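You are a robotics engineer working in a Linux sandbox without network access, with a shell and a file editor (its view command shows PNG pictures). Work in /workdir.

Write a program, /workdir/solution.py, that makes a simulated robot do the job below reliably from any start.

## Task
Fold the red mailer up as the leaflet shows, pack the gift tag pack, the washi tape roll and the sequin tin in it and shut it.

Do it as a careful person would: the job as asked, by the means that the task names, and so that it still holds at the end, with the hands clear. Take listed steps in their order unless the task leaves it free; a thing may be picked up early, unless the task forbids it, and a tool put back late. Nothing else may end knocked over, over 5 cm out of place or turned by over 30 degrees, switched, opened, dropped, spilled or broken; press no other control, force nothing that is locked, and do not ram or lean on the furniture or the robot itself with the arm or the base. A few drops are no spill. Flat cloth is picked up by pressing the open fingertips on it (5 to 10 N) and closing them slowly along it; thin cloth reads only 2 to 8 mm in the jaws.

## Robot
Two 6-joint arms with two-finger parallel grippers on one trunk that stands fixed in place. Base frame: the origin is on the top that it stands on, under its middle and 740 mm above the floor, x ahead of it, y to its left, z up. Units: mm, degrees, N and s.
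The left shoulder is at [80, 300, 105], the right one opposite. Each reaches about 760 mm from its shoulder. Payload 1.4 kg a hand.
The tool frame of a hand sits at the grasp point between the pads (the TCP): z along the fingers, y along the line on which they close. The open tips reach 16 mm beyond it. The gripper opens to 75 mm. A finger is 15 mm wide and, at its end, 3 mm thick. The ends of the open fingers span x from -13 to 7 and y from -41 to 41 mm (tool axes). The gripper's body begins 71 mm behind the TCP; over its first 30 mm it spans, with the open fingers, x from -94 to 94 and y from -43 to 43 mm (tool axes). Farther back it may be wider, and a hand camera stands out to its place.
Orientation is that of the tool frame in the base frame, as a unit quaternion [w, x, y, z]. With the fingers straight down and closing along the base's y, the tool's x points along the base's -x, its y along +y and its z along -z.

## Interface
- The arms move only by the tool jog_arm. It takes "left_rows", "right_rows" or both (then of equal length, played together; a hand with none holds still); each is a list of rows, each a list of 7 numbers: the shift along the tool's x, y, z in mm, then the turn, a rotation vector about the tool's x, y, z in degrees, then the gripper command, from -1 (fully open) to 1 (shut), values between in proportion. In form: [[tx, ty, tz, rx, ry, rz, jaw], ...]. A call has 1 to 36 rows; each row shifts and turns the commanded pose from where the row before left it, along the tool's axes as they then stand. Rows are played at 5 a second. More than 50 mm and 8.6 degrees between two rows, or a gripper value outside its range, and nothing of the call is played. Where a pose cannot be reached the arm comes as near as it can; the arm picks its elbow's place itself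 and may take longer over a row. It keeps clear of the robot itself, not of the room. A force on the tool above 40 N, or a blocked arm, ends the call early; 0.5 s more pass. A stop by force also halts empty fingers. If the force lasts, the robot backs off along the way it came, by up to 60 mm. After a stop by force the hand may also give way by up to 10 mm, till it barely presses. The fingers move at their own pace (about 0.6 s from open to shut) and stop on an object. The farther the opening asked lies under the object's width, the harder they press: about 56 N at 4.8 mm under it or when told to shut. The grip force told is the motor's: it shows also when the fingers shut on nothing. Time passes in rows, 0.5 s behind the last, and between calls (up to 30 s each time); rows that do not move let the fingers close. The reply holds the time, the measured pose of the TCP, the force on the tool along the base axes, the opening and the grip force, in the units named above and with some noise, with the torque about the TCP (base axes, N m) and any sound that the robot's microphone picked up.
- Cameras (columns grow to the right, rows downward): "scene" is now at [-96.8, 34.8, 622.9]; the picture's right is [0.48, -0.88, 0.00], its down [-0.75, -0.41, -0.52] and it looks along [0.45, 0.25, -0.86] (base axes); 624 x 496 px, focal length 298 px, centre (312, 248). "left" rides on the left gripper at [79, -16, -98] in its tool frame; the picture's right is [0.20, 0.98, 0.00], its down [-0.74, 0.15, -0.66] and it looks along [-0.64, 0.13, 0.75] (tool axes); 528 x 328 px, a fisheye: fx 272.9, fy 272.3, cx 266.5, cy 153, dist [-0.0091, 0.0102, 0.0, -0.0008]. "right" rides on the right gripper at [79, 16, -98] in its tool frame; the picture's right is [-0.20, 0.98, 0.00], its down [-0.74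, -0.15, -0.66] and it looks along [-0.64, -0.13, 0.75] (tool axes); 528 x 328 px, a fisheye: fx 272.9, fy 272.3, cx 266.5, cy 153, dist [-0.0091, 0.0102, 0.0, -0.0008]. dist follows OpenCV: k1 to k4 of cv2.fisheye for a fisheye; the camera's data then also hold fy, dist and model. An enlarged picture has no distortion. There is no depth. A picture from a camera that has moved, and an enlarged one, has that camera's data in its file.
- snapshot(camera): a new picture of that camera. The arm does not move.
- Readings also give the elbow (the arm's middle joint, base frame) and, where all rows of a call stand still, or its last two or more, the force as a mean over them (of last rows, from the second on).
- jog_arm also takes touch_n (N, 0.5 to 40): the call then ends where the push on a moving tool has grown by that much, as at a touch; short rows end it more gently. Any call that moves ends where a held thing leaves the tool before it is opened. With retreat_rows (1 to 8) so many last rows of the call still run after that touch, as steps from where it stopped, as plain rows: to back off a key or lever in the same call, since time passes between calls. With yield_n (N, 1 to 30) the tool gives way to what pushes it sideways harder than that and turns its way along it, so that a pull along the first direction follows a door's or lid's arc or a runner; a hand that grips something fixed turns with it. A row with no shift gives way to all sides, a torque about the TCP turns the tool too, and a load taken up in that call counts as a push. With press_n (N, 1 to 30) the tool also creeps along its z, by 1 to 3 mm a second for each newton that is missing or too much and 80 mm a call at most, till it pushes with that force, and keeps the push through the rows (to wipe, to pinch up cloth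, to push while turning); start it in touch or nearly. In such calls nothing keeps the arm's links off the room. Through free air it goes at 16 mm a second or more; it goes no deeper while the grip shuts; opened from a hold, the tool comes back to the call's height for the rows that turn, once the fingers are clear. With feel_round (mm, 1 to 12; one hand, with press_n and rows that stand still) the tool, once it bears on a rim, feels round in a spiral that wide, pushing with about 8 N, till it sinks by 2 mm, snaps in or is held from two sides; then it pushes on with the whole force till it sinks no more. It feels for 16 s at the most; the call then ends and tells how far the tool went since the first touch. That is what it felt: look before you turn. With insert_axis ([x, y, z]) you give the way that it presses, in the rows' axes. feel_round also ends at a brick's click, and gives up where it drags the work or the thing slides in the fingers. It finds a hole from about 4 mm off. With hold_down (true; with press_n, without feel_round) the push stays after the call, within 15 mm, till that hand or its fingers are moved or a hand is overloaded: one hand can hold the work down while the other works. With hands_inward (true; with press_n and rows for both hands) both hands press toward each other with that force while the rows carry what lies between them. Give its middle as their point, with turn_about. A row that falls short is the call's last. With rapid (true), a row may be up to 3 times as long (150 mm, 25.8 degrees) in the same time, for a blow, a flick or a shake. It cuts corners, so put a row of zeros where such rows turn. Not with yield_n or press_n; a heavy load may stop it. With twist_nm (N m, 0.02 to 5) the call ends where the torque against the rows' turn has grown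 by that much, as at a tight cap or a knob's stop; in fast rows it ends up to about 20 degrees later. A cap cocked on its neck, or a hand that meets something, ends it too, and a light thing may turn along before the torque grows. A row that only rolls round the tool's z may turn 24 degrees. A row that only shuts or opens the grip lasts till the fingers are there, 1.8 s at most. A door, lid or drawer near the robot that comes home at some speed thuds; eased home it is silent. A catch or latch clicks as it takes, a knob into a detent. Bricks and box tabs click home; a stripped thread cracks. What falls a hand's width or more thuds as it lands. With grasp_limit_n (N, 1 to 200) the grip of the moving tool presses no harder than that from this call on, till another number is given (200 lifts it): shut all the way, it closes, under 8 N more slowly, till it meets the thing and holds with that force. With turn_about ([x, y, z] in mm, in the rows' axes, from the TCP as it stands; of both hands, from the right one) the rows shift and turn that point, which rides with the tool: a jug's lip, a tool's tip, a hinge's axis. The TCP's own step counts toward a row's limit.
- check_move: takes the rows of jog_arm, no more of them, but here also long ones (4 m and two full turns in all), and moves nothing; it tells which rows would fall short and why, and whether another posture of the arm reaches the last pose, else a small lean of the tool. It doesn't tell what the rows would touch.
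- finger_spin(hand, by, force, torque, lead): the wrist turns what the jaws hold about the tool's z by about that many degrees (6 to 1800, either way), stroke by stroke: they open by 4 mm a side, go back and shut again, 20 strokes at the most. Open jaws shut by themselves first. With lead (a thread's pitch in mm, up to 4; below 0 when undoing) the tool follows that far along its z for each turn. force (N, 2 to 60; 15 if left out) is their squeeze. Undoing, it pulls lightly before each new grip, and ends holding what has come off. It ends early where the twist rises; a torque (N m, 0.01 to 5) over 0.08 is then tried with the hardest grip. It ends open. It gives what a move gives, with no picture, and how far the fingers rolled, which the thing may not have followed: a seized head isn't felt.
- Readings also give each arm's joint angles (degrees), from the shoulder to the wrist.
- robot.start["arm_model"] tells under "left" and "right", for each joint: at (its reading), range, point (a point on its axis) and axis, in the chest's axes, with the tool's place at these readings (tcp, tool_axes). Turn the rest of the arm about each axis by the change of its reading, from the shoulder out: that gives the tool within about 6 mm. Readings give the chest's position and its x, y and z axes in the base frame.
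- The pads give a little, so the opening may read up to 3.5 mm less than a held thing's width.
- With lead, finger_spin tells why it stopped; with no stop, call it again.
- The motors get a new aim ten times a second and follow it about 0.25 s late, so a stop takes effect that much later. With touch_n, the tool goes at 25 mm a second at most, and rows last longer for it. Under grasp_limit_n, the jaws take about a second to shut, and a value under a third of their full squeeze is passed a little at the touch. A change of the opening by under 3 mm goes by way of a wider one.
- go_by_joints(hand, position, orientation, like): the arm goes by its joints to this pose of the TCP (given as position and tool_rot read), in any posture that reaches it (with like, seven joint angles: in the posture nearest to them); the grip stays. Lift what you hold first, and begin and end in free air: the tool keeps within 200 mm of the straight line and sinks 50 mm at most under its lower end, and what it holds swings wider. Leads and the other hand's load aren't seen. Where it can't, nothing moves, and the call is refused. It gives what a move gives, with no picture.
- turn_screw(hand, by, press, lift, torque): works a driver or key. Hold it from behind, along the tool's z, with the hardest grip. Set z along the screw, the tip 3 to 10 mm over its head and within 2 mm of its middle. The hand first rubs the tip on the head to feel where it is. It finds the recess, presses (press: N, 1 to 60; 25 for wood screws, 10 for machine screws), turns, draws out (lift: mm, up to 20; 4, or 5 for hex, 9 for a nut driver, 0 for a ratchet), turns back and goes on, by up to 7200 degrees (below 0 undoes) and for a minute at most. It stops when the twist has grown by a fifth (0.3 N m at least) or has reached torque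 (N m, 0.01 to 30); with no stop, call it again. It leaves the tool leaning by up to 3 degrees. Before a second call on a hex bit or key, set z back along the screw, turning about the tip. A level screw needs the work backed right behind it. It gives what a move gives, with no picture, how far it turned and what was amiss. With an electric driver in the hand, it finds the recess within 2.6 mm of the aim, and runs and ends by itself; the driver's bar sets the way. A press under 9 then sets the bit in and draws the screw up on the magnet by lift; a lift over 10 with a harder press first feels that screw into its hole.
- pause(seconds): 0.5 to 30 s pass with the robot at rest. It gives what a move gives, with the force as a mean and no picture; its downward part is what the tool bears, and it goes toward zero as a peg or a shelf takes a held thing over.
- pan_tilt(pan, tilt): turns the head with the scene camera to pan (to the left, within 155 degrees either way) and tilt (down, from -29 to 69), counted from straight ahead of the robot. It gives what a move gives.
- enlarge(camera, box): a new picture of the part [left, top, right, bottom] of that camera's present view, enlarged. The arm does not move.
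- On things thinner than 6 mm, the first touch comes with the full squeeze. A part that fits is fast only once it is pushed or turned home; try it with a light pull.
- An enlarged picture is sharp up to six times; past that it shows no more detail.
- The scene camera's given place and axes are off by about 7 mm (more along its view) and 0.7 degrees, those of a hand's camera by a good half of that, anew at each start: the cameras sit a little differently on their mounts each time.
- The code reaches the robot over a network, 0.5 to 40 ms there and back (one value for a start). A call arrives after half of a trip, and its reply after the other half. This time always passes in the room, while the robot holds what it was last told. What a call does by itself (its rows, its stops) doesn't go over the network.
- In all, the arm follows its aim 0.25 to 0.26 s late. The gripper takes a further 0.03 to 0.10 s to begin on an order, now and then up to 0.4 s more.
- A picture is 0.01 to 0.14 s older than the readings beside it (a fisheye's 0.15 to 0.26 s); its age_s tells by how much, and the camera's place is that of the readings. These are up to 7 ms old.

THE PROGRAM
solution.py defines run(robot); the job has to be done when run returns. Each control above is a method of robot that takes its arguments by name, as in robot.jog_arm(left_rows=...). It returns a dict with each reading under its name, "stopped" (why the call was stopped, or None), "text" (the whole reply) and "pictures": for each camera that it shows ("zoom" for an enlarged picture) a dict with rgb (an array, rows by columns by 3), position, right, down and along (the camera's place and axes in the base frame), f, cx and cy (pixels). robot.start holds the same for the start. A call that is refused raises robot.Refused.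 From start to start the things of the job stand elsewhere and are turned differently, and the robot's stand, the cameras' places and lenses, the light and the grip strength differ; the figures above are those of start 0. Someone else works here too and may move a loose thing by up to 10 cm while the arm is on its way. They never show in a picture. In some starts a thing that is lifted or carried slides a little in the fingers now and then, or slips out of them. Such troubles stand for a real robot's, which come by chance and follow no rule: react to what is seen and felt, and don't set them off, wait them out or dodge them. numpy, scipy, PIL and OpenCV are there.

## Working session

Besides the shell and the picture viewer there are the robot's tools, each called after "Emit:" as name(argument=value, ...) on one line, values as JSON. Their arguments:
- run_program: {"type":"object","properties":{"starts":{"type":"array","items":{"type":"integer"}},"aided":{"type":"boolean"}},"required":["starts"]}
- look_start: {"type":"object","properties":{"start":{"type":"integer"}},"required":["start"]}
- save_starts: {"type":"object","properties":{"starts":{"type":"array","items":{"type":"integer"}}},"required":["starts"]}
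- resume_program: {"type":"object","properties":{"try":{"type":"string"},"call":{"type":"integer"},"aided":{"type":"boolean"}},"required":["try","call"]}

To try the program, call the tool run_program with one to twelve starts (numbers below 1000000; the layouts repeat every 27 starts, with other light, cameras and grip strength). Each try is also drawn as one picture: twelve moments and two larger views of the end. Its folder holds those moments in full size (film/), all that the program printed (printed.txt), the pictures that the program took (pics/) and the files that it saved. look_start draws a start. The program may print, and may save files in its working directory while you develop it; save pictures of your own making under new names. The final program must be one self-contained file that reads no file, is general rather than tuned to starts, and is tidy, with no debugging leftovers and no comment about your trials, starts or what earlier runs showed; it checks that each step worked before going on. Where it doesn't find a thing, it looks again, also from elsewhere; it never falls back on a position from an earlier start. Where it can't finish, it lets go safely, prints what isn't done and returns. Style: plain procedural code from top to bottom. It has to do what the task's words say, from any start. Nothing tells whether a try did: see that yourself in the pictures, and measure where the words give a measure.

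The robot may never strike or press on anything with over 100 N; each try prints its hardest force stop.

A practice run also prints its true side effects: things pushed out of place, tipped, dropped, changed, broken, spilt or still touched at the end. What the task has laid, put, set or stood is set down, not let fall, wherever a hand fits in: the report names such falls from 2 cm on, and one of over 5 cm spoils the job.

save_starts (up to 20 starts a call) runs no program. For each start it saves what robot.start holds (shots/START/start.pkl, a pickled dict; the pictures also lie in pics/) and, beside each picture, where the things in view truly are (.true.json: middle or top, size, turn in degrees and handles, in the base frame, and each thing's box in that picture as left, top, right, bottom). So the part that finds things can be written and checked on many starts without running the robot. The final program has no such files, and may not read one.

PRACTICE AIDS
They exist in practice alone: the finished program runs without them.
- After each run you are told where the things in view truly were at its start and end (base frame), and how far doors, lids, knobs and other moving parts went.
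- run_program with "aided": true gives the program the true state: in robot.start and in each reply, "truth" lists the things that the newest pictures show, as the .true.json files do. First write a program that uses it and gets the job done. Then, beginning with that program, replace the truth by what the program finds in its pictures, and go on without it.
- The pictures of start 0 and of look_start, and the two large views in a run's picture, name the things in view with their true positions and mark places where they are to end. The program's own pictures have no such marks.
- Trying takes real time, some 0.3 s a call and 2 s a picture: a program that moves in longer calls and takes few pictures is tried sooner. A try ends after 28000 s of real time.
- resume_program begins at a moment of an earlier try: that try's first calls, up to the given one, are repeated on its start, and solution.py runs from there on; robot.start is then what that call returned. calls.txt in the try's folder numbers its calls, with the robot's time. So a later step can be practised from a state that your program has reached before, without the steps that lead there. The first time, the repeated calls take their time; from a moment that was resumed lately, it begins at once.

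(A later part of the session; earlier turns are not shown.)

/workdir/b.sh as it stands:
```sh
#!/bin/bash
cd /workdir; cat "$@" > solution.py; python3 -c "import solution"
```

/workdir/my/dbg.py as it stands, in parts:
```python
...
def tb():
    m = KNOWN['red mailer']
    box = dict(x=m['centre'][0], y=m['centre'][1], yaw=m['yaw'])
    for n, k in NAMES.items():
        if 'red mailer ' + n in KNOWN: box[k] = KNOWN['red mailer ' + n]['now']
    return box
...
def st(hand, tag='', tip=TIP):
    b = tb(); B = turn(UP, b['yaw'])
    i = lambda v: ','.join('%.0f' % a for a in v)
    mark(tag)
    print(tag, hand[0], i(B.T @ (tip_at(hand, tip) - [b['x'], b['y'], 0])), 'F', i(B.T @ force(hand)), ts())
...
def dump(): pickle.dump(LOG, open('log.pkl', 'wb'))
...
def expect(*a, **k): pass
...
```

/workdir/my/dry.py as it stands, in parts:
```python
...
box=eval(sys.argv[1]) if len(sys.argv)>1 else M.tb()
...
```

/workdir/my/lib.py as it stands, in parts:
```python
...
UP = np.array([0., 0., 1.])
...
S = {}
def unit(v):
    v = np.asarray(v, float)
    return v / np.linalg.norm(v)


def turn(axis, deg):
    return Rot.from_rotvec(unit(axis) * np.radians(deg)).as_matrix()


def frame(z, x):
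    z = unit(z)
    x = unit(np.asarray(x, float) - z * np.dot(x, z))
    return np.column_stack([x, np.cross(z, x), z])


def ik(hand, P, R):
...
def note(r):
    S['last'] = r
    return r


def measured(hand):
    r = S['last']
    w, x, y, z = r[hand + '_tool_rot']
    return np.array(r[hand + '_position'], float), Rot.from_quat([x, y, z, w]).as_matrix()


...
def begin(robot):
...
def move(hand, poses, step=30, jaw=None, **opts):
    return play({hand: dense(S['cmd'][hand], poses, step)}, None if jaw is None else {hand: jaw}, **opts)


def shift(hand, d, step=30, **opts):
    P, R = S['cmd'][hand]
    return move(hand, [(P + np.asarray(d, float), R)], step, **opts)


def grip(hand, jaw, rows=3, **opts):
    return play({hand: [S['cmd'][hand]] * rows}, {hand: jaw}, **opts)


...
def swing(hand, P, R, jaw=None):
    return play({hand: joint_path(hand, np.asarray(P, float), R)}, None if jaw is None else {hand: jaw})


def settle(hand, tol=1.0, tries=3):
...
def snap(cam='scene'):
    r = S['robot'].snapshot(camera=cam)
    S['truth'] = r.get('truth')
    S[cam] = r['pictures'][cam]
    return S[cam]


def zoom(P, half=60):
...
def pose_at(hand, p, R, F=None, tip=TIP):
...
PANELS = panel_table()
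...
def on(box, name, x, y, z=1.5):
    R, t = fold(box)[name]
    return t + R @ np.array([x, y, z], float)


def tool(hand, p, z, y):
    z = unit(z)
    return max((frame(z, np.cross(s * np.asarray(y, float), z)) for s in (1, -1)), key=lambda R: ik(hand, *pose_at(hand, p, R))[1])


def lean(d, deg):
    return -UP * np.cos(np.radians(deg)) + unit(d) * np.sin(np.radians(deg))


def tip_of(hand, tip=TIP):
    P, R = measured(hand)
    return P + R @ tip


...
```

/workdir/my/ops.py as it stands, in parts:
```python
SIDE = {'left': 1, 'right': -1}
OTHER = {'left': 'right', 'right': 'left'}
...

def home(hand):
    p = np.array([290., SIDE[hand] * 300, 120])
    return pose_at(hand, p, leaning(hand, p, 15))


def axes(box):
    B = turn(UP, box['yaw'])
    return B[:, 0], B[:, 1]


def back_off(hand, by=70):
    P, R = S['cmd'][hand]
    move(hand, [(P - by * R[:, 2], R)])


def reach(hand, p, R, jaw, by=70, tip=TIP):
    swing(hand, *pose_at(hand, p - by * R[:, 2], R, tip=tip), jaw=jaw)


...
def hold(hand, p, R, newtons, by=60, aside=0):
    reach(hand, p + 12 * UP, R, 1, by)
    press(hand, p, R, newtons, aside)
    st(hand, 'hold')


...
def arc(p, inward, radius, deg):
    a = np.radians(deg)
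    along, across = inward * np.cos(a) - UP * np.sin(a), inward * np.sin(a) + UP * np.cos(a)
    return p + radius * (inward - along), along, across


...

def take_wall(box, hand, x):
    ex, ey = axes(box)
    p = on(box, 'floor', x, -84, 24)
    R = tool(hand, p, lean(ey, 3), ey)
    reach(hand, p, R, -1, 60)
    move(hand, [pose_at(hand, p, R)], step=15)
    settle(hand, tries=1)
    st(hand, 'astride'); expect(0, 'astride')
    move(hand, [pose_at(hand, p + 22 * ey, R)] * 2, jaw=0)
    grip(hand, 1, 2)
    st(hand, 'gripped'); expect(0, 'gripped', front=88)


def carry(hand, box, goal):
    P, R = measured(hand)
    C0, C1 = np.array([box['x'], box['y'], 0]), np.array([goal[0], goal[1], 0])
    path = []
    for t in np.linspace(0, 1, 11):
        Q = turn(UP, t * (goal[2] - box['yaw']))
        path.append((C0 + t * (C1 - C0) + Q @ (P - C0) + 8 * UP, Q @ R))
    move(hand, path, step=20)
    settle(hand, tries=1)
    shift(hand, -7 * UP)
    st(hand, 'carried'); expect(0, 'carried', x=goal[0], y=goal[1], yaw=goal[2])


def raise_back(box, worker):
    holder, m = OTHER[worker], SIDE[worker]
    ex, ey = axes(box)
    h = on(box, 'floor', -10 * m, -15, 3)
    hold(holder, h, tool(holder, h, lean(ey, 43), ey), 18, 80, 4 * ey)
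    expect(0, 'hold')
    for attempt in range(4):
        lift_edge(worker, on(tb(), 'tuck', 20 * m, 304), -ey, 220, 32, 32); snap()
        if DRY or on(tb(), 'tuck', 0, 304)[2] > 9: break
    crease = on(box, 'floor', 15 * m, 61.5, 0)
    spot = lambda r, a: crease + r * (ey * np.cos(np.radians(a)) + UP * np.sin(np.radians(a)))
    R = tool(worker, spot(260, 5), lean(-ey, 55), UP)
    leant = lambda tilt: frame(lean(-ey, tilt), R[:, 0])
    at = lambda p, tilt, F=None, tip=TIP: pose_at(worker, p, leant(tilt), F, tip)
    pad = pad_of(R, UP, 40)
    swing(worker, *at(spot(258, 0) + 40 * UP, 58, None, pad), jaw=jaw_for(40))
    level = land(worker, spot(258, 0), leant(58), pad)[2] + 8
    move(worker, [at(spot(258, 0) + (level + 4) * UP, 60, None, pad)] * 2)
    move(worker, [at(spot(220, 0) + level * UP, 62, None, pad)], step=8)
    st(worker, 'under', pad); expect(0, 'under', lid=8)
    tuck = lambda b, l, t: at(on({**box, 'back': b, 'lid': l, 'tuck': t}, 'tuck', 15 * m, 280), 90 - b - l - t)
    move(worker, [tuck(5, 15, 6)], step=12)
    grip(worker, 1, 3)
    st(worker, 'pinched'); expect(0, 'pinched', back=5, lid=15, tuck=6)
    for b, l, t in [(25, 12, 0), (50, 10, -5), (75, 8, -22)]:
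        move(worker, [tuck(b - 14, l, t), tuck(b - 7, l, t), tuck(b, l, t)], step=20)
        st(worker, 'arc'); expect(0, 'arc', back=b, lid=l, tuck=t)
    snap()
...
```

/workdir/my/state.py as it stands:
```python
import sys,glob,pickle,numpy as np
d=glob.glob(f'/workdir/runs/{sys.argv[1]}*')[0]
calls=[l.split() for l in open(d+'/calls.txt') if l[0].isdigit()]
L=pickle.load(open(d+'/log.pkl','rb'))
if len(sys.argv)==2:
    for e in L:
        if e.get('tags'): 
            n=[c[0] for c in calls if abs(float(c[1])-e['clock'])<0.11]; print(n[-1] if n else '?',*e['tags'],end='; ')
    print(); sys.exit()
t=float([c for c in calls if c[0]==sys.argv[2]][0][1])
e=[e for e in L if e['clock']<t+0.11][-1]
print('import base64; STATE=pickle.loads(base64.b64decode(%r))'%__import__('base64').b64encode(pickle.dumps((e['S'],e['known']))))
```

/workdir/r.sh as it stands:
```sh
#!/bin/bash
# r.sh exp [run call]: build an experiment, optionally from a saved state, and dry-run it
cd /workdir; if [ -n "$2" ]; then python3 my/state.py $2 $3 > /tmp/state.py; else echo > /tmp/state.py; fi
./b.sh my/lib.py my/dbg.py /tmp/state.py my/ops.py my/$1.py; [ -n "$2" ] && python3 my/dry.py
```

```bash
cd /workdir; python3 my/state.py 048; tail -3 runs/048_start0/calls.txt; python3 - <<'E'
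s=open('my/ops.py').read()
i=s.index("def take_wall"); j=s.index("def raise_back")
s=s[:i]+'''def carry(hand, box, goal):
    ex, ey = axes(box)
    C0, C1 = np.array([box['x'], box['y'], 0]), np.array([goal[0], goal[1], 0])
    spin = (goal[2] - box['yaw'] + 180) % 360 - 180

    def route(P, R):
        turns = [(t, turn(UP, t * spin)) for t in np.linspace(0, 1, 11)]
        return [(C0 + t * (C1 - C0) + Q @ (P - C0), Q @ R) for t, Q in turns]

    p = on(box, 'floor', 0, -84, 24)
    R = max((frame(-UP, s * ex) for s in (1, -1)), key=lambda R: min(ik(hand, *pose)[1] for pose in route(*pose_at(hand, p, R))))
    reach(hand, p, R, -1, 60)
    move(hand, [pose_at(hand, p, R)], step=15)
    settle(hand, tries=1)
    st(hand, 'astride'); expect(0, 'astride')
    move(hand, [pose_at(hand, p + 22 * ey, R)] * 2, jaw=0)
    grip(hand, 1, 2)
    st(hand, 'gripped'); expect(0, 'gripped', front=88)
    P, R = measured(hand)
    move(hand, route(P + 6 * UP, R), step=20)
    settle(hand, tries=1)
    shift(hand, -6 * UP)
    st(hand, 'carried'); expect(0, 'carried', x=goal[0], y=goal[1], yaw=goal[2])
    P, R = S['cmd'][hand]
    move(hand, [(P - 18 * turn(UP, spin) @ ey, R)] * 3, jaw=-1)
    back_off(hand, 60)
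    st(hand, 'left'); expect(0, 'left', front=44)


def push_wall(box, hand, name, x, R, angles):
    ex, ey = axes(box)
    d = PANELS[name][2][1]
    for a, n in angles:
        move(hand, [pose_at(hand, on({**box, name: a}, name, x, d * 109.5, 0), R, n * arc(ey, -d * ey, 1, a)[2])], step=8)
        st(hand, 'over'); expect(0, 'over', **{name: a})


def stand_front(box, worker):
    holder, m = OTHER[worker], -SIDE[worker]
    ex, ey = axes(box)
    h = on(box, 'floor', -55 * m, 20, 3)
    hold(holder, h, tool(holder, h, lean(m * ex + 0.6 * ey, 30), m * ex), 18, 90)
    expect(0, 'hold')
    p = on(box, 'floor', 45 * m, -110, 14)
    R = tool(worker, p, lean(ey - 0.5 * m * ex, 50), UP)
    reach(worker, p - 12 * ey, R, 1, 50)
    move(worker, [pose_at(worker, p - 12 * ey, R)])
    settle(worker, tries=1)
    st(worker, 'by'); expect(0, 'by')
    push_wall(box, worker, 'front', 45 * m, R, [(45, 3), (70, 4), (95, 5)])
    push_wall(box, worker, 'front', 45 * m, turn(ex, -15) @ R, [(115, 6), (135, 7), (147, 9)])
    note(S['robot'].pause(seconds=8)); st(worker, '8s')
    move(worker, [pose_at(worker, on({**box, 'front': a}, 'front', 45 * m, -61.5 - r, 0), R) for a, r in [(115, 52), (85, 55), (55, 70)]], step=15)
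    st(worker, 'free'); expect(0, 'free', front=86)


'''+s[j:]
open('my/ops.py','w').write(s)
E
cat > my/e15.py <<'E'
def run(robot):
    begin(robot); snap(); W='left'
    carry(W,tb(),(285,60,228)); snap()
    carry(W,tb(),(285,0,270)); swing(W,*home(W)); snap(); st(W,'B')
    stand_front(tb(),'right'); swing('right',*home('right')); snap(); st(W,'end')
    dump()
E
./r.sh e15 048 102 | cut -c1-260
```

```text
64 hold; 70 push; 71 lifted; 73 set; 79 under; 81 pinched; 82 arc; 83 arc; 85 arc; 88 off; 89 low; 90 over; 91 over; 92 over; 93 over; 94 over; 96 over; 97 10s; 98 free; 102 end; 
100 158.5 s jog_arm
101 159.6 s jog_arm
102 159.6 s snapshot
astride | l q=[-26   4 120  56   0 -30] sl=32 | fing+1/front 6 | r q=[  0 -15 114  65   0   0] sl=23 |  | self r.cam-upper 74
gripped | l q=[-30   7 117  56   0 -34] sl=32 | fing+1/front -1, fing-1/front -1 | r q=[  0 -15 114  65   0   0] sl=23 |  | self r.cam-upper 74
carried | l q=[-39   2 122  55   0 -87] sl=31 | fing+1/front -1, fing-1/front -1 | r q=[  0 -15 114  65   0   0] sl=23 |  | self r.cam-upper 74
left | l q=[-38  -5 115  70   0 -86] sl=18 |  | r q=[  0 -15 114  65   0   0] sl=23 |  | self r.cam-upper 74
astride | l q=[-58   0 125  55   0  74] sl=33 |  | r q=[  0 -15 114  65   0   0] sl=23 |  | self r.cam-upper 74
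gripped | l q=[-57   4 120  56   0  75] sl=32 | fing+1/front -1, fing-1/front -1 | r q=[  0 -15 114  65   0   0] sl=23 |  | self r.cam-upper 74
carried | l q=[-65  26  92  62   0  25] sl=26 | fing+1/front -1, fing-1/front -1 | r q=[  0 -15 114  65   0   0] sl=23 |  | self r.cam-upper 74
left | l q=[-67  22  84  74   0  23] sl=14 |  | r q=[  0 -15 114  65   0   0] sl=23 |  | self r.cam-upper 74
hold | l q=[-35   5 130  17 -12 -34] sl=45 | fing+1/back -1, fing+1/lid -1, fing+1/back ear-1 1, fing+1/wing-1 -1, fing-1/back -1, fing-1/lid -1, fing-1/wing-1 1, rack/lid -1, rack/wing-1 2, body/lid -1, body/wing-1 1, motor/wing-1 8 | r q=[  0 -15 114  65   0
!! line 572 self r.m5-pole -7
by | l q=[-35   5 130  17 -12 -34] sl=45 | fing+1/back -1, fing+1/lid -1, fing+1/back ear-1 1, fing+1/wing-1 -1, fing-1/back -1, fing-1/lid -1, fing-1/wing-1 1, rack/lid -1, rack/wing-1 2, body/lid -1, body/wing-1 1, motor/wing-1 8 | r q=[100   1 145  15 -47 -
over | l q=[-35   5 130  17 -12 -34] sl=45 | fing+1/back -1, fing+1/lid -1, fing+1/back ear-1 1, fing+1/wing-1 -1, fing-1/back -1, fing-1/lid -1, fing-1/wing-1 1, rack/lid -1, rack/wing-1 2, body/lid -1, body/wing-1 1, motor/wing-1 8 | r q=[ 94  -5 145  15 -45
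over | l q=[-35   5 130  17 -12 -34] sl=45 | fing+1/back -1, fing+1/lid -1, fing+1/back ear-1 1, fing+1/wing-1 -1, fing-1/back -1, fing-1/lid -1, fing-1/wing-1 1, rack/lid -1, rack/wing-1 2, body/lid -1, body/wing-1 1, motor/wing-1 8, cam/front 2, cam/front ea
over | l q=[-35   5 130  17 -12 -34] sl=45 | fing+1/back -1, fing+1/lid -1, fing+1/back ear-1 1, fing+1/wing-1 -1, fing-1/back -1, fing-1/lid -1, fing-1/wing-1 1, rack/lid -1, rack/wing-1 2, body/lid -1, body/wing-1 1, motor/wing-1 8 | r q=[ 84  -8 145  11 -40
over | l q=[-35   5 130  17 -12 -34] sl=45 | fing+1/back -1, fing+1/lid -1, fing+1/back ear-1 1, fing+1/wing-1 -1, fing-1/back -1, fing-1/lid -1, fing-1/wing-1 1, rack/lid -1, rack/wing-1 2, body/lid -1, body/wing-1 1, motor/wing-1 8 | r q=[ 72 -10 138  20 -22
over | l q=[-35   5 130  17 -12 -34] sl=45 | fing+1/back -1, fing+1/lid -1, fing+1/back ear-1 1, fing+1/wing-1 -1, fing-1/back -1, fing-1/lid -1, fing-1/wing-1 1, rack/lid -1, rack/wing-1 2, body/lid -1, body/wing-1 1, motor/wing-1 8 | r q=[ 69  -8 139  17 -20
over | l q=[-35   5 130  17 -12 -34] sl=45 | fing+1/front 10, fing+1/back -1, fing+1/lid -1, fing+1/front ear-1 12, fing+1/back ear-1 1, fing+1/wing-1 -1, fing-1/front 10, fing-1/back -1, fing-1/lid -1, fing-1/wing-1 1, rack/lid -1, rack/wing-1 2, body/lid -1,
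free | l q=[-35   5 130  17 -12 -34] sl=45 | fing+1/back -1, fing+1/lid -1, fing+1/back ear-1 1, fing+1/wing-1 -1, fing-1/back -1, fing-1/lid -1, fing-1/wing-1 1, rack/lid -1, rack/wing-1 2, body/lid -1, body/wing-1 1, motor/wing-1 8, cam/front 12 | r q=[ 95  
calls 31 rows 188
```

```bash
cd /workdir; python3 - <<'E'
s=open('my/ops.py').read()
i=s.index("def stand_front"); j=s.index("def raise_back")
s=s[:i]+'''def stand_front(box, worker):
    holder, m = OTHER[worker], -SIDE[worker]
    ex, ey = axes(box)
    h = on(box, 'floor', -45 * m, 15, 3)
    hold(holder, h, tool(holder, h, lean(m * ex + 0.3 * ey, 33), ey), 18, 90)
    expect(0, 'hold')
    p = on(box, 'floor', 60 * m, -125, 30)
    R = tool(worker, p, lean(0.3 * ey - m * ex, 33), ey)
    reach(worker, p, R, 1, 50)
    move(worker, [pose_at(worker, p, R)])
    settle(worker, tries=1)
    st(worker, 'by'); expect(0, 'by')
    move(worker, [pose_at(worker, p + 35 * ey + 5 * UP, R, 3 * ey)], step=10)
    st(worker, 'edge'); expect(0, 'edge', front=65)
    push_wall(box, worker, 'front', 60 * m, R, [(95, 5), (115, 6), (135, 7), (147, 9)])
    note(S['robot'].pause(seconds=8)); st(worker, '8s')
    move(worker, [pose_at(worker, on({**box, 'front': a}, 'front', 60 * m, -61.5 - r, 0), R) for a, r in [(115, 52), (85, 55), (55, 70)]], step=15)
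    st(worker, 'free'); expect(0, 'free', front=86)


'''+s[j:]
open('my/ops.py','w').write(s)
E
sed -i 's/begin(robot); snap(); W=.left./begin(robot); snap(); W="left"; expect(0,"",back=83,lid=4)/' my/e15.py
./r.sh e15 048 102 | tail -11 | cut -c1-260
```

```text
left | l q=[-67  22  84  74   0  23] sl=14 |  | r q=[  0 -15 114  65   0   0] sl=23 |  | self r.cam-upper 74
hold | l q=[-43   3 131  17 -16  40] sl=44 |  | r q=[  0 -15 114  65   0   0] sl=23 |  | self r.cam-upper 74
by | l q=[-43   3 131  17 -16  40] sl=44 |  | r q=[ 69 -23 146  25   3 -18] sl=29 | fing-1/front 12 | self r.cam-upper 62
edge | l q=[-43   3 131  17 -16  40] sl=44 |  | r q=[ 60 -19 142  25   7 -26] sl=33 | fing+1/front 2, fing-1/front -1, fing-1/front ear+1 10 | self l.body-r.body 40
over | l q=[-43   3 131  17 -16  40] sl=44 | body/front 9, body/front ear-1 10 | r q=[ 53 -16 136  28  11 -31] sl=39 | fing+1/front -0, fing-1/front -1 | self l.body-r.body 22
over | l q=[-43   3 131  17 -16  40] sl=44 | rack/front 6, rack/front ear-1 8, body/front 7, body/front ear-1 9 | r q=[ 50 -13 135  27  13 -34] sl=40 | fing+1/front -1, fing-1/front -1 | self l.body-r.body 10
!! line 573 self l.body-r.body 6
over | l q=[-43   3 131  17 -16  40] sl=44 | fing-1/front 3, cam/front ear-1 9 | r q=[ 47 -10 135  25  14 -36] sl=40 | fing+1/front -1, fing-1/front -1 | self l.body-r.body -1
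over | l q=[-43   3 131  17 -16  40] sl=44 | fing-1/front 2 | r q=[ 46  -8 135  23  14 -37] sl=40 | fing+1/front -1, fing-1/front -1 | self l.body-r.body -7
free | l q=[-43   3 131  17 -16  40] sl=44 |  | r q=[ 63 -23 139  31   6 -23] sl=36 |  | self l.body-r.body 58
calls 30 rows 182
```

```bash
cd /workdir; python3 - <<'E'
s=open('my/ops.py').read()
s=s.replace("h = on(box, 'floor', -45 * m, 15, 3)\n    hold(holder, h, tool(holder, h, lean(m * ex + 0.3 * ey, 33), ey), 18, 90)","h = on(box, 'floor', -40 * m, 15, 3)\n    hold(holder, h, tool(holder, h, lean(m * ex + 0.2 * ey, 36), ey), 18, 90)")
s=s.replace("R = tool(worker, p, lean(0.3 * ey - m * ex, 33), ey)","R = tool(worker, p, lean(0.7 * ey - m * ex, 30), ex + 0.3 * m * ey)")
open('my/ops.py','w').write(s)
E
./r.sh e15 048 102 | tail -11 | cut -c1-260
```

```text
carried | l q=[-65  26  92  62   0  25] sl=26 | fing+1/front -1, fing-1/front -1 | r q=[  0 -15 114  65   0   0] sl=23 |  | self r.cam-upper 74
left | l q=[-67  22  84  74   0  23] sl=14 |  | r q=[  0 -15 114  65   0   0] sl=23 |  | self r.cam-upper 74
hold | l q=[-41   4 131  15 -21  41] sl=44 |  | r q=[  0 -15 114  65   0   0] sl=23 |  | self r.cam-upper 74
by | l q=[-41   4 131  15 -21  41] sl=44 |  | r q=[ 64 -22 144  28  -5  42] sl=31 | fing+1/front 4, fing-1/front 2 | self l.body-r.body 51
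edge | l q=[-41   4 131  15 -21  41] sl=44 |  | r q=[ 56 -18 141  27   0  35] sl=34 | fing+1/front -0, fing-1/front -1 | self l.body-r.body 32
over | l q=[-41   4 131  15 -21  41] sl=44 |  | r q=[ 49 -14 135  30   3  30] sl=40 | fing+1/front -1, fing-1/front -1 | self l.body-r.body 26
over | l q=[-41   4 131  15 -21  41] sl=44 | rack/front 8, rack/front ear-1 10, body/front 7, body/front ear-1 9 | r q=[ 47 -11 133  28   4  27] sl=42 | fing+1/front -1, fing-1/front -1 | self l.body-r.body 22
over | l q=[-41   4 131  15 -21  41] sl=44 | fing-1/front 4, cam/front ear-1 7 | r q=[ 44  -8 133  26   5  25] sl=42 | fing+1/front -1, fing-1/front -1 | self l.body-r.body 19
over | l q=[-41   4 131  15 -21  41] sl=44 | fing-1/front 3, cam/front ear-1 8 | r q=[ 43  -6 133  24   6  24] sl=42 | fing+1/front -1, fing-1/front -1 | self l.body-r.body 18
free | l q=[-41   4 131  15 -21  41] sl=44 |  | r q=[ 59 -21 137  34  -2  38] sl=38 |  | self l.body-r.body 45
calls 30 rows 181
```

```bash
cd /workdir; python3 - <<'E'
s=open('my/ops.py').read()
s=s.replace("h = on(box, 'floor', -40 * m, 15, 3)\n    hold(holder, h, tool(holder, h, lean(m * ex + 0.2 * ey, 36), ey), 18, 90)","h = on(box, 'floor', -45 * m, 15, 3)\n    hold(holder, h, tool(holder, h, lean(m * ex + 0.2 * ey, 38), ey), 18, 90)")
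s=s.replace("R = tool(worker, p, lean(0.7 * ey - m * ex, 30), ex + 0.3 * m * ey)","R = tool(worker, p, lean(0.3 * ey - m * ex, 38), ey)").replace("60 * m","68 * m")
open('my/ops.py','w').write(s)
E
./r.sh e15 048 102 | tail -9 | cut -c1-260
```

```text
hold | l q=[-39   2 133  13 -23  42] sl=42 |  | r q=[  0 -15 114  65   0   0] sl=23 |  | self r.cam-upper 74
by | l q=[-39   2 133  13 -23  42] sl=42 |  | r q=[ 67 -30 151  21   4 -18] sl=24 |  | self r.cam-upper 55
edge | l q=[-39   2 133  13 -23  42] sl=42 |  | r q=[ 57 -25 148  21  10 -26] sl=27 | fing+1/front 3, fing+1/front ear+1 7, fing-1/front -1, fing-1/front ear+1 1 | self l.body-r.body 61
over | l q=[-39   2 133  13 -23  42] sl=42 |  | r q=[ 50 -21 142  24  14 -32] sl=33 | fing+1/front -0, fing+1/front ear+1 9, fing-1/front -1, fing-1/front ear+1 6 | self l.body-r.body 44
over | l q=[-39   2 133  13 -23  42] sl=42 | rack/front 7, rack/front ear-1 8, body/front 6, body/front ear-1 7 | r q=[ 47 -18 141  23  16 -35] sl=34 | fing+1/front -1, fing-1/front -1, fing-1/front ear+1 8 | self l.body-r.body 34
over | l q=[-39   2 133  13 -23  42] sl=42 | fing-1/front 4, fing-1/front ear-1 8, cam/front ear-1 11 | r q=[ 44 -15 140  20  17 -37] sl=35 | fing+1/front -1, fing-1/front -1, fing-1/front ear+1 11 | self l.body-r.body 25
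over | l q=[-39   2 133  13 -23  42] sl=42 | fing-1/front 2 | r q=[ 43 -13 141  18  18 -38] sl=34 | fing+1/front -1, fing-1/front -1 | self l.body-r.body 20
free | l q=[-39   2 133  13 -23  42] sl=42 |  | r q=[ 61 -29 144  28   8 -23] sl=31 |  | self r.cam-upper 62
calls 30 rows 182
```

Emit:
resume_program(try="048_start0", call=102, aided=true)

```text
start 0: the program ran to its end; ended at 233 s after 40 calls; force stops 0; side effects: parcel is still touched; picture: runs/049_start0/film.png
truly, at the start (base frame, mm): red mailer middle [210.0, 154.0, 2.0], turned 111.0 degrees; gift tag pack middle [198.0, 640.0, 14.0], turned 37.0 degrees; red mailer inside top [206.0, 153.0, 3.0], turned 111.0 degrees; washi tape roll middle [248.0, 565.0, 14.0], turned 34.0 degrees; sequin tin middle [299.0, 491.0, 14.0], turned 34.0 degrees; red mailer right front ear middle [252.0, 302.0, 2.0], turned to -0.0 degrees (shut 90.0, open 0.0); red mailer front wall middle [297.0, 188.0, 2.0], turned to 0.0 degrees (shut 90.0, open 0.0); red mailer left front ear middle [340.0, 73.0, 2.0], turned to -0.0 degrees (shut 90.0, open 0.0); red mailer right outer wall middle [163.0, 276.0, 2.0], turned to 0.0 degrees (shut 90.0, open 0.0); red mailer right wall top middle [150.0, 310.0, 2.0], turned to 0.0 degrees (shut 90.0, open 0.0); red mailer right inner wall middle [137.0, 343.0, 2.0], turned to 0.0 degrees (shut 90.0, open 0.0); red mailer left inner wall middle [282.0, -35.0, 2.0], turned to 0.0 degrees (shut 90.0, open 0.0); red mailer left outer wall middle [257.0, 32.0, 2.0], turned to 0.0 degrees (shut 90.0, open 0.0); small kit board middle [248.0, 565.0, 3.0], turned 34.0 degrees; red mailer left wall top middle [269.0, -2.0, 2.0], turned to 0.0 degrees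 (shut 90.0, open 0.0); red mailer right back ear middle [79.0, 235.0, 2.0], turned to 0.0 degrees (shut 90.0, open 0.0)
truly, at the end (base frame, mm): red mailer middle [329.0, -5.0, 2.0], turned -82.0 degrees; gift tag pack middle [198.0, 640.0, 14.0], turned 37.0 degrees; red mailer inside top [333.0, -4.0, 3.0], turned -82.0 degrees; washi tape roll middle [248.0, 565.0, 14.0], turned 34.0 degrees; sequin tin middle [299.0, 491.0, 14.0], turned 34.0 degrees; red mailer left outer wall middle [311.0, 125.0, 2.0], turned to 0.4 degrees (shut 90.0, open 0.0); red mailer back wall middle [399.0, 5.0, 33.0], turned to 74.4 degrees (shut 90.0, open 0.0); red mailer left back ear middle [384.0, 127.0, 31.0], turned to -5.4 degrees (shut 90.0, open 0.0); red mailer front wall middle [249.0, -16.0, 28.0], turned to 53.7 degrees (shut 90.0, open 0.0); red mailer left wall top middle [306.0, 161.0, 2.0], turned to -0.1 degrees (shut 90.0, open 0.0); red mailer left front ear middle [233.0, 105.0, 27.0], turned to -0.0 degrees (shut 90.0, open 0.0); red mailer lid middle [421.0, 8.0, 123.0], turned to 2.7 degrees (shut 90.0, open 0.0); red mailer left lid wing middle [405.0, 118.0, 123.0], turned to -0.2 degrees (shut 90.0, open 0.0); red mailer left inner wall middle [301.0, 196.0, 2.0], turned to -0.1 degrees (shut 90.0, open 0.0); red mailer right inner wall middle [357.0, -205.0, 2.0], turned to -0.0 degrees (shut 90.0, open 0.0); red mailer right outer wall middle [347.0, -134.0, 2.0], turned to 0.1 degrees (shut 90.0, open 0.0)
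truly, parts that move: red mailer right front ear turns from 90 (shut) to 0 (open) degrees: -0 at the start, -0 to 11.7 on the way, 10.9 at the end; red mailer front wall turns from 90 (shut) to 0 (open) degrees: 0 at the start, 0 to 102.2 on the way, 53.7 at the end; red mailer left front ear turns from 90 (shut) to 0 (open) degrees: -0 at the start, -0 to -0 on the way, -0 at the end; red mailer right outer wall turns from 90 (shut) to 0 (open) degrees: 0 at the start, -0.5 to 0.6 on the way, 0.1 at the end; red mailer right wall top turns from 90 (shut) to 0 (open) degrees: 0 at the start, -0.1 to 0.5 on the way, 0.4 at the end; red mailer right inner wall turns from 90 (shut) to 0 (open) degrees: 0 at the start, 0 to 0 on the way, -0 at the end; red mailer left inner wall turns from 90 (shut) to 0 (open) degrees: 0 at the start, -0.1 to 0 on the way, -0.1 at the end; red mailer left outer wall turns from 90 (shut) to 0 (open) degrees: 0 at the start, 0 to 0.7 on the way, 0.4 at the end
astride l 1,-83,24 F 1,0,1 (271,92,-176) F34 B83 L4 T-1 fe+12 be+-6 be--6
gripped l -2,-67,42 F 0,-1,15 (274,70,-175) F84 B78 L3 T-1 fe+11 be+-6 be--6
carried l -3,-66,46 F 2,1,2 (303,44,-131 t1 z3) F82 B78 L3 T-1 fe+11 be+-6 be--6
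left l -2,-114,97 F 0,-2,-1 (312,36,-131) F45 B77 L3 T-1 fe+11 be+-6 be--6
astride l -0,-87,22 F -0,0,1 (312,36,-131) F45 B77 L3 T-1 fe+11 be+-6 be--6
gripped l 2,-64,31 F 1,1,7 (320,25,-132) F86 B75 L3 T-1 fe+11 be+-6 be--6
carried l 3,-63,37 F 1,1,2 (299,-3,-90 t2 z4) F84 B76 L3 T-1 fe+11 be+-6 be--6
left l -1,-103,79 F -0,1,-1 (315,-2,-89) F46 B75 L3 T-1 fe+11 be+-6 be--6
B l -302,-27,120 F 0,2,2 (315,-2,-89) F46 B75 L3 T-1 fe+11 be+-6 be--6
hold l -49,8,0 F -0,0,22 (317,-3,-89) F46 B75 L3 T-1 fe+11 be+-6 be--6
by r 67,-128,29 F 0,1,1 (317,-3,-89) F46 B75 L3 T-1 fe+11 be+-6 be--6
edge r 65,-88,37 F 1,-4,1 (317,-3,-89) F73 B75 L3 T-1 fe+11 be+-6 be--6
over r 64,-66,45 F -0,-5,-2 (320,-4,-87) F90 B74 L3 T-1 fe+11 be+-6 be--6
over r 64,-59,42 F 2,-10,4 (321,-4,-87) F102 B74 L3 T-1 fe+11 be+-6 be--6
over r 66,-63,25 F -0,-8,3 (326,-4,-84) F98 B74 L3 T-1 fe+11 be+-6 be--6
over r 69,-66,9 F -1,-5,3 (329,-5,-82) F96 B74 L3 T-1 fe+11 be+-6 be--6
8s r 70,-66,9 F -1,-4,4 (329,-5,-82) F96 B74 L3 T-1 fe+11 be+-6 be--6
free r 48,-122,56 F 1,2,0 (329,-5,-82) F54 B74 L3 T-1 fe+11 be+-6 be--6
end l -50,7,-0 F -2,1,21 (329,-5,-82) F54 B74 L3 T-1 fe+11 be+-6 be--5
```

```bash
cd /workdir; ls runs/049_start0/film runs/049_start0/pics | head -40; cat my/mo.py
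```

```text
runs/049_start0/film:
00_88s.png
01_100s.png
02_113s.png
03_128s.png
04_151s.png
05_160s.png
06_160s.png
07_172s.png
08_194s.png
09_204s.png
10_228s.png
11_233s.png

runs/049_start0/pics:
129_scene.json
129_scene.png
130_scene.json
130_scene.png
141_scene.json
141_scene.png
155_scene.json
155_scene.png
175_scene.json
175_scene.png
import sys,glob,numpy as np,cv2,os
from PIL import Image
run=sorted(glob.glob('/workdir/runs/*'))[-1] if sys.argv[1]=='l' else sorted(glob.glob(f'/workdir/runs/{sys.argv[1]}*'))[0]
pat=sys.argv[2]; cols=int(sys.argv[3]); sc=float(sys.argv[4])
fs=sorted(f for p in pat.split(',') for f in glob.glob(f'{run}/pics/*{p}.png'))
if len(sys.argv)>5: fs=eval('fs['+sys.argv[5]+']') if ':' in sys.argv[5] else [fs[int(i)] for i in sys.argv[5].split(',')]
W,H=int(624*sc),int(496*sc)
ims=[]
for f in fs:
    im=np.array(Image.open(f).convert('RGB')); k=min(W/im.shape[1],H/im.shape[0])
    im=cv2.resize(im,(int(im.shape[1]*k),int(im.shape[0]*k)),interpolation=cv2.INTER_AREA)
    im=(255*(im/255.)**0.8).astype('u1')
    o=np.zeros((H,W,3),'u1');o[:im.shape[0],:im.shape[1]]=im
    cv2.putText(o,os.path.basename(f)[:-4],(3,14),0,.45,(0,255,255),1); ims.append(o)
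while len(ims)%cols: ims.append(np.zeros((H,W,3),'u1'))
Image.fromarray(np.vstack([np.hstack(ims[i:i+cols]) for i in range(0,len(ims),cols)])).save('/workdir/my/o.png'); print(run,len(fs))
```

View /workdir/runs/049_start0/film.png

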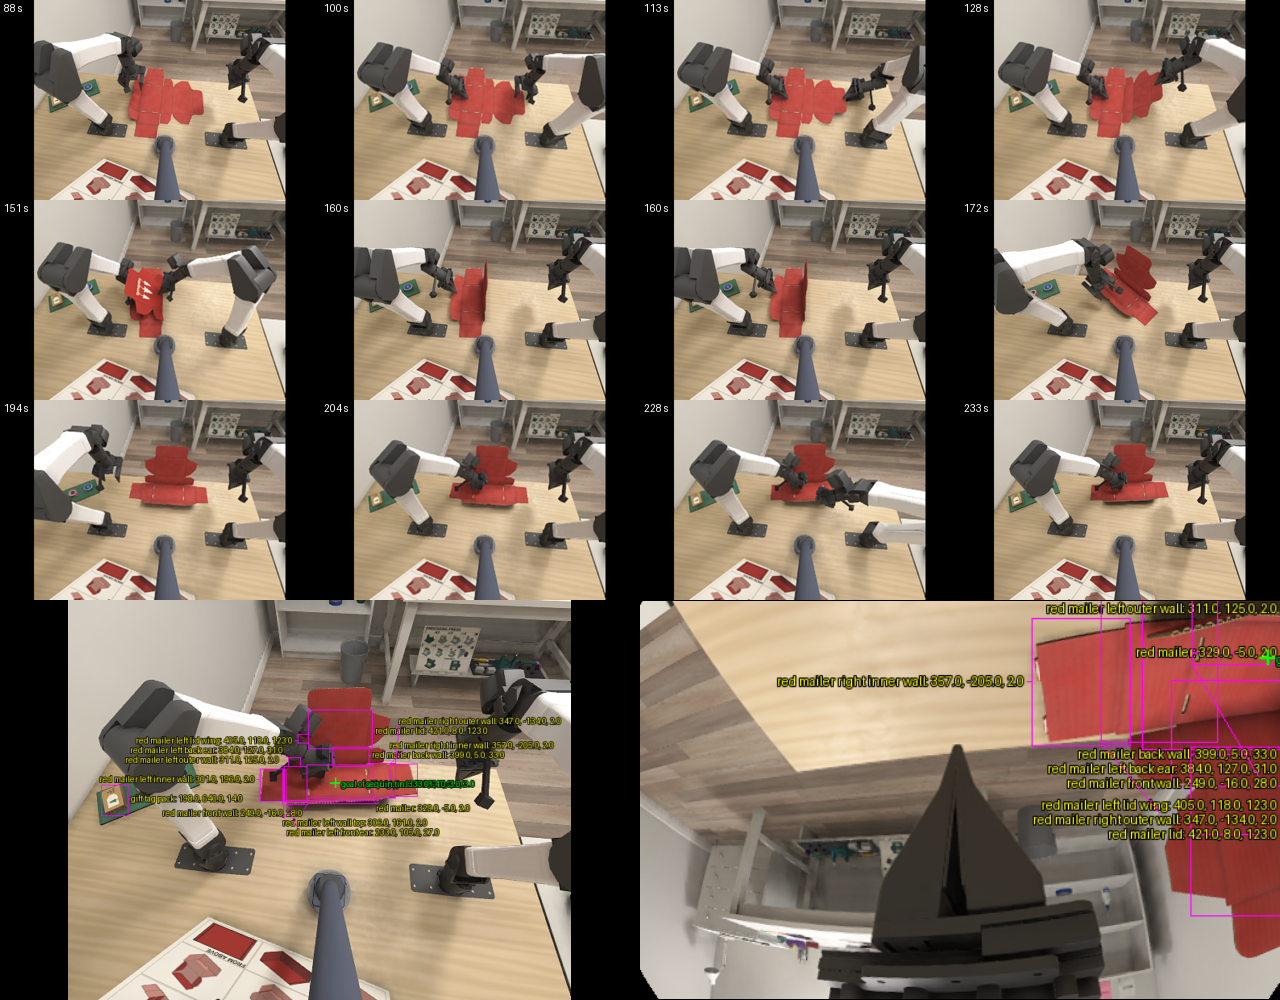

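```bash
cd /workdir; python3 my/state.py 049; python3 - <<'E'
s=open('my/ops.py').read()
i=s.index("def push_wall"); j=s.index("def raise_back")
s=s[:i]+'''def hold_wall(box, hand):
    ex, ey = axes(box)
    m = -SIDE[hand]
    p = on(box, 'floor', 20 * m, -84, 22)
    R = tool(hand, p, lean(-m * ex, 28), ey)
    reach(hand, p, R, -1, 70)
    move(hand, [pose_at(hand, p, R)], step=15)
    settle(hand, tries=1)
    st(hand, 'astride'); expect(0, 'astride')
    R = turn(ex, -4) @ R
    move(hand, [pose_at(hand, p + 14 * ey + 4 * UP, R)] * 2, jaw=0)
    grip(hand, 1, 2)
    p = tip_of(hand)
    move(hand, [pose_at(hand, p, R, -14 * UP)] * 2, step=10)
    S['held', hand] = p, R
    st(hand, 'held'); expect(0, 'held', front=90)


def fold_ear(box, hand, wall):
    ex, ey = axes(box)
    m, d = -SIDE[hand], PANELS[wall][2][1]
    ear = (wall + ' ear', m)
    spot = lambda a, r, off=0: on({**box, ear: a}, ear, m * (95 + r), d * 96, -off)
    R = tool(hand, spot(0, 40), lean(-m * ex, 53), ey)
    swung = lambda a: turn(UP, -m * (d > 0) * np.clip(a - 45, 0, 70) / 2) @ R
    start = box.get(ear, 0)
    reach(hand, spot(start, 42, 16), R, 1, 60)
    move(hand, [pose_at(hand, spot(start, 42, 16), R)])
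    settle(hand, tries=1)
    st(hand, 'by'); expect(0, 'by')
    for group in [(20, 45), (70, 95), (120, 145), (160,)]:
        move(hand, [pose_at(hand, spot(a, 42), swung(a), 3 * unit(spot(a, 42, -1) - spot(a, 42))) for a in group], step=8)
        st(hand, 'ear'); expect(0, 'ear', **{wall[0] + 'e_' + 'pm'[m < 0]: group[-1]})
    note(S['robot'].pause(seconds=5)); st(hand, '5s')
    move(hand, [pose_at(hand, spot(a, r), swung(a)) for a, r in [(130, 46), (95, 50), (60, 60)]], step=15)
    back_off(hand, 50)
    st(hand, 'free'); expect(0, 'free', **{wall[0] + 'e_' + 'pm'[m < 0]: 88})


'''+s[j:]
open('my/ops.py','w').write(s)
E
cat > my/e16.py <<'E'
def run(robot):
    begin(robot); snap(); expect(0,"",back=75,lid=3,front=45,x=315,y=0,yaw=271)
    hold_wall(tb(),'left'); snap(); st('left','held')
    fold_ear(tb(),'right','back'); snap()
    fold_ear(tb(),'right','front'); swing('right',*home('right')); snap(); st('right','end'); zoom(on(tb(),'floor',60,0,30),70)
    dump()
E
./r.sh e16 049 125 | sed 's/| l q=[^|]*|/|/' | cut -c1-260
```

```text
105 astride; 107 gripped; 110 carried; 113 left; 116 astride; 118 gripped; 121 carried; 123 left; 125 B; 130 hold; 133 by; 134 edge; 135 over; 136 over; 137 over; 138 over; 139 8s; 140 free; 142 end; 
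 |  | r q=[  0 -15 114  65   0   0] sl=23 |  | self r.cam-upper 74
astride |  | r q=[  0 -15 114  65   0   0] sl=23 |  | self r.cam-upper 74
held | fing+1/front -1, fing-1/front 4 | r q=[  0 -15 114  65   0   0] sl=23 |  | self r.cam-upper 74
by | fing+1/front -1, fing-1/front 4 | r q=[  8  21 108  43  52 -79] sl=36 | fing+1/back ear+1 3, fing+1/wing+1 -1, fing-1/back ear+1 10, fing-1/wing+1 -1, rack/wing+1 3, body/wing+1 8 | self l.body-r.body 128
ear | fing+1/front -1, fing-1/front 4 | r q=[ 11   9 120  39  52 -74] sl=36 | fing+1/back ear+1 -1, fing-1/back ear+1 -1, body/wing+1 9 | self l.body-r.body 91
ear | fing+1/front -1, fing-1/front 4 | r q=[ 23  -7 140   3  33 -30] sl=35 | fing+1/back ear+1 -1, fing-1/back ear+1 -1 | self l.body-r.body 49
ear | fing+1/front -1, fing-1/front 4 | r q=[ 31  -3 140  -7  20 -16] sl=35 | fing+1/back ear+1 -1, fing-1/back ear+1 -1, cam/front ear+1 -1, stalk/front ear+1 7 | self l.body-r.body 32
ear | fing+1/front -1, fing-1/front 4 | r q=[ 31   0 138  -8  20 -16] sl=37 | fing+1/back ear+1 -1, fing-1/back 12, fing-1/back ear+1 -1, body/wing+1 12, cam/front ear+1 3, stalk/front ear+1 11 | self l.body-r.body 36
free | fing+1/front -1, fing-1/front 4 | r q=[  4  -4 125  46  52 -74] sl=36 |  | self l.body-r.body 117
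by | fing+1/front -1, fing-1/front 4 | r q=[ 12 -16 145  37  52 -72] sl=30 | fing-1/front ear+1 11 | self l.body-r.body 71
ear | fing+1/front -1, fing-1/front 4 | r q=[ 14  -7 138  33  51 -70] sl=37 | fing+1/front ear+1 -1, fing-1/front ear+1 -1 | self l.body-r.body 59
ear | fing+1/front -1, fing-1/front 4 | r q=[ 20  -3 136  24  49 -60] sl=39 | fing+1/front ear+1 -1, fing-1/front ear+1 -1 | self l.body-r.body 31
!! line 584 self l.body-r.body 2
ear | fing+1/front -1, fing-1/front 4 | r q=[ 28  -6 139  15  45 -50] sl=36 | fing+1/front 11, fing+1/front ear+1 -1, fing-1/front ear+1 -1 | self l.body-r.body -3
ear | fing+1/front -1, fing-1/front 4 | r q=[ 30  -7 141  13  44 -47] sl=34 | fing+1/front 1, fing+1/front ear+1 -1, fing-1/front ear+1 -1 | self l.body-r.body -11
free | fing+1/front -1, fing-1/front 4 | r q=[  3  -2 126  53  53 -86] sl=32 |  | self l.body-r.body 108
calls 22 rows 132
```

```bash
cd /workdir; python3 - <<'E'
s=open('my/ops.py').read()
s=s.replace("p = on(box, 'floor', 20 * m, -84, 22)\n    R = tool(hand, p, lean(-m * ex, 28), ey)","p = on(box, 'floor', 35 * m, -84, 22)\n    R = tool(hand, p, lean(-m * ex, 32), ey)")
s=s.replace("R = tool(hand, spot(0, 40), lean(-m * ex, 53), ey)","R = turn(ex, d * (box[wall] - 90)) @ tool(hand, spot(0, 40), lean(-m * ex, 53), ey)")
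s=s.replace("swung = lambda a: turn(UP, -m * (d > 0) * np.clip(a - 45, 0, 70) / 2) @ R","swung = lambda a: turn(UP, -m * (d > 0) * np.clip(a - 30, 0, 80) / 2) @ R")
open('my/ops.py','w').write(s)
E
cat > my/e16.py <<'E'
def run(robot):
    begin(robot); snap(); expect(0,"",back=75,lid=3,front=45,x=315,y=0,yaw=271)
    hold_wall(tb(),'left'); snap(); st('left','held')
    fold_ear(tb(),'right','front'); snap()
    fold_ear(tb(),'right','back'); swing('right',*home('right')); snap(); st('right','end'); zoom(on(tb(),'floor',60,0,30),70)
    dump()
E
./r.sh e16 049 125 | sed 's/| l q=[^|]*|[^|]*|/|/' | cut -c1-260
```

```text
 | r q=[  0 -15 114  65   0   0] sl=23 |  | self r.cam-upper 74
astride | r q=[  0 -15 114  65   0   0] sl=23 |  | self r.cam-upper 74
held | r q=[  0 -15 114  65   0   0] sl=23 |  | self r.cam-upper 74
by | r q=[ 12 -16 145  37  52 -72] sl=30 | fing-1/front ear+1 11 | self l.body-r.body 93
ear | r q=[ 14  -7 138  33  51 -70] sl=37 | fing+1/front ear+1 -1, fing-1/front ear+1 -1 | self l.body-r.body 82
ear | r q=[ 20  -3 136  24  49 -60] sl=39 | fing+1/front ear+1 -1, fing-1/front ear+1 -1 | self l.body-r.body 53
ear | r q=[ 28  -6 139  15  45 -50] sl=36 | fing+1/front 11, fing+1/front ear+1 -1, fing-1/front ear+1 -1 | self l.body-r.body 18
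ear | r q=[ 30  -7 141  13  44 -47] sl=34 | fing+1/front 1, fing+1/front ear+1 -1, fing-1/front ear+1 -1 | self l.body-r.body 11
free | r q=[  3  -2 126  53  53 -86] sl=32 |  | self l.body-r.body 129
by | r q=[  7  33  91  63  54 -80] sl=25 | fing+1/back ear+1 7, fing+1/wing+1 3, rack/wing+1 4, body/wing+1 7 | self l.cam-upper 148
ear | r q=[  9  15 113  45  54 -63] sl=34 | fing+1/back ear+1 -1, fing-1/back ear+1 -1, fing-1/wing+1 1, rack/wing+1 1, body/wing+1 5 | self l.body-r.body 127
ear | r q=[ 19  -3 138   4  39 -17] sl=37 | fing+1/back ear+1 -1, fing-1/back ear+1 -1, body/wing+1 8 | self l.body-r.body 91
ear | r q=[ 26   0 138  -6  29  -5] sl=37 | fing+1/back ear+1 -1, fing-1/back ear+1 -1, fing-1/wing+1 11, rack/wing+1 7, body/wing+1 -1 | self l.body-r.body 71
ear | r q=[ 26   2 136  -7  29  -4] sl=39 | fing+1/back ear+1 -1, fing-1/back 10, fing-1/lid 2, fing-1/back ear+1 -1, fing-1/wing+1 2, rack/lid 12, rack/wing+1 -1, body/wing+1 -1 | self l.body-r.body 73
free | r q=[  2   3 119  51  54 -63] sl=34 |  | self l.cam-upper 148
calls 22 rows 133
```

```bash
cd /workdir; python3 - <<'E'
s=open('my/ops.py').read()
s=s.replace("""    R = turn(ex, d * (box[wall] - 90)) @ tool(hand, spot(0, 40), lean(-m * ex, 53), ey)
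""","""    square = tool(hand, spot(0, 40), lean(-m * ex, 54), ey)
    R = turn(ex, d * (box[wall] - 90)) @ square
""")
s=s.replace("swung = lambda a: turn(UP, -m * (d > 0) * np.clip(a - 30, 0, 80) / 2) @ R","swung = lambda a: blend(R, turn(UP, -m * (d > 0) * 38) @ square, np.clip((a - 20) / 80, 0, 1))")
s=s.replace("def home(hand)","def blend(R0, R1, t):\n    return R0 @ Rot.from_rotvec(t * Rot.from_matrix(R0.T @ R1).as_rotvec()).as_matrix()\n\n\ndef home(hand)")
s=s.replace("spot(start, 42, 16)","spot(start, 46, 16)")
open('my/ops.py','w').write(s)
E
./r.sh e16 049 125 | sed 's/| l q=[^|]*|[^|]*|/|/' | cut -c1-260 | tail -7
```

```text
by | r q=[  6  33  91  64  55 -81] sl=24 | fing+1/back ear+1 9, fing+1/wing+1 5, rack/wing+1 9 | self l.cam-upper 148
ear | r q=[ 10   9 122  32  52 -55] sl=36 | fing+1/back ear+1 -1, fing-1/back ear+1 -1, rack/wing+1 7, body/wing+1 10 | self l.body-r.body 120
ear | r q=[ 26 -11 145  -4  24 -18] sl=30 | fing+1/back ear+1 -1, fing-1/back ear+1 -1 | self l.body-r.body 66
ear | r q=[ 32  -4 142 -10  17 -13] sl=33 | fing+1/back ear+1 -1, fing-1/back ear+1 -1 | self l.body-r.body 47
ear | r q=[ 32  -1 140 -10  17 -13] sl=35 | fing+1/back ear+1 -1, fing-1/back 12, fing-1/back ear+1 -1 | self l.body-r.body 49
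free | r q=[  4  -8 129  38  50 -55] sl=38 |  | self r.cam-upper 140
calls 22 rows 131
```

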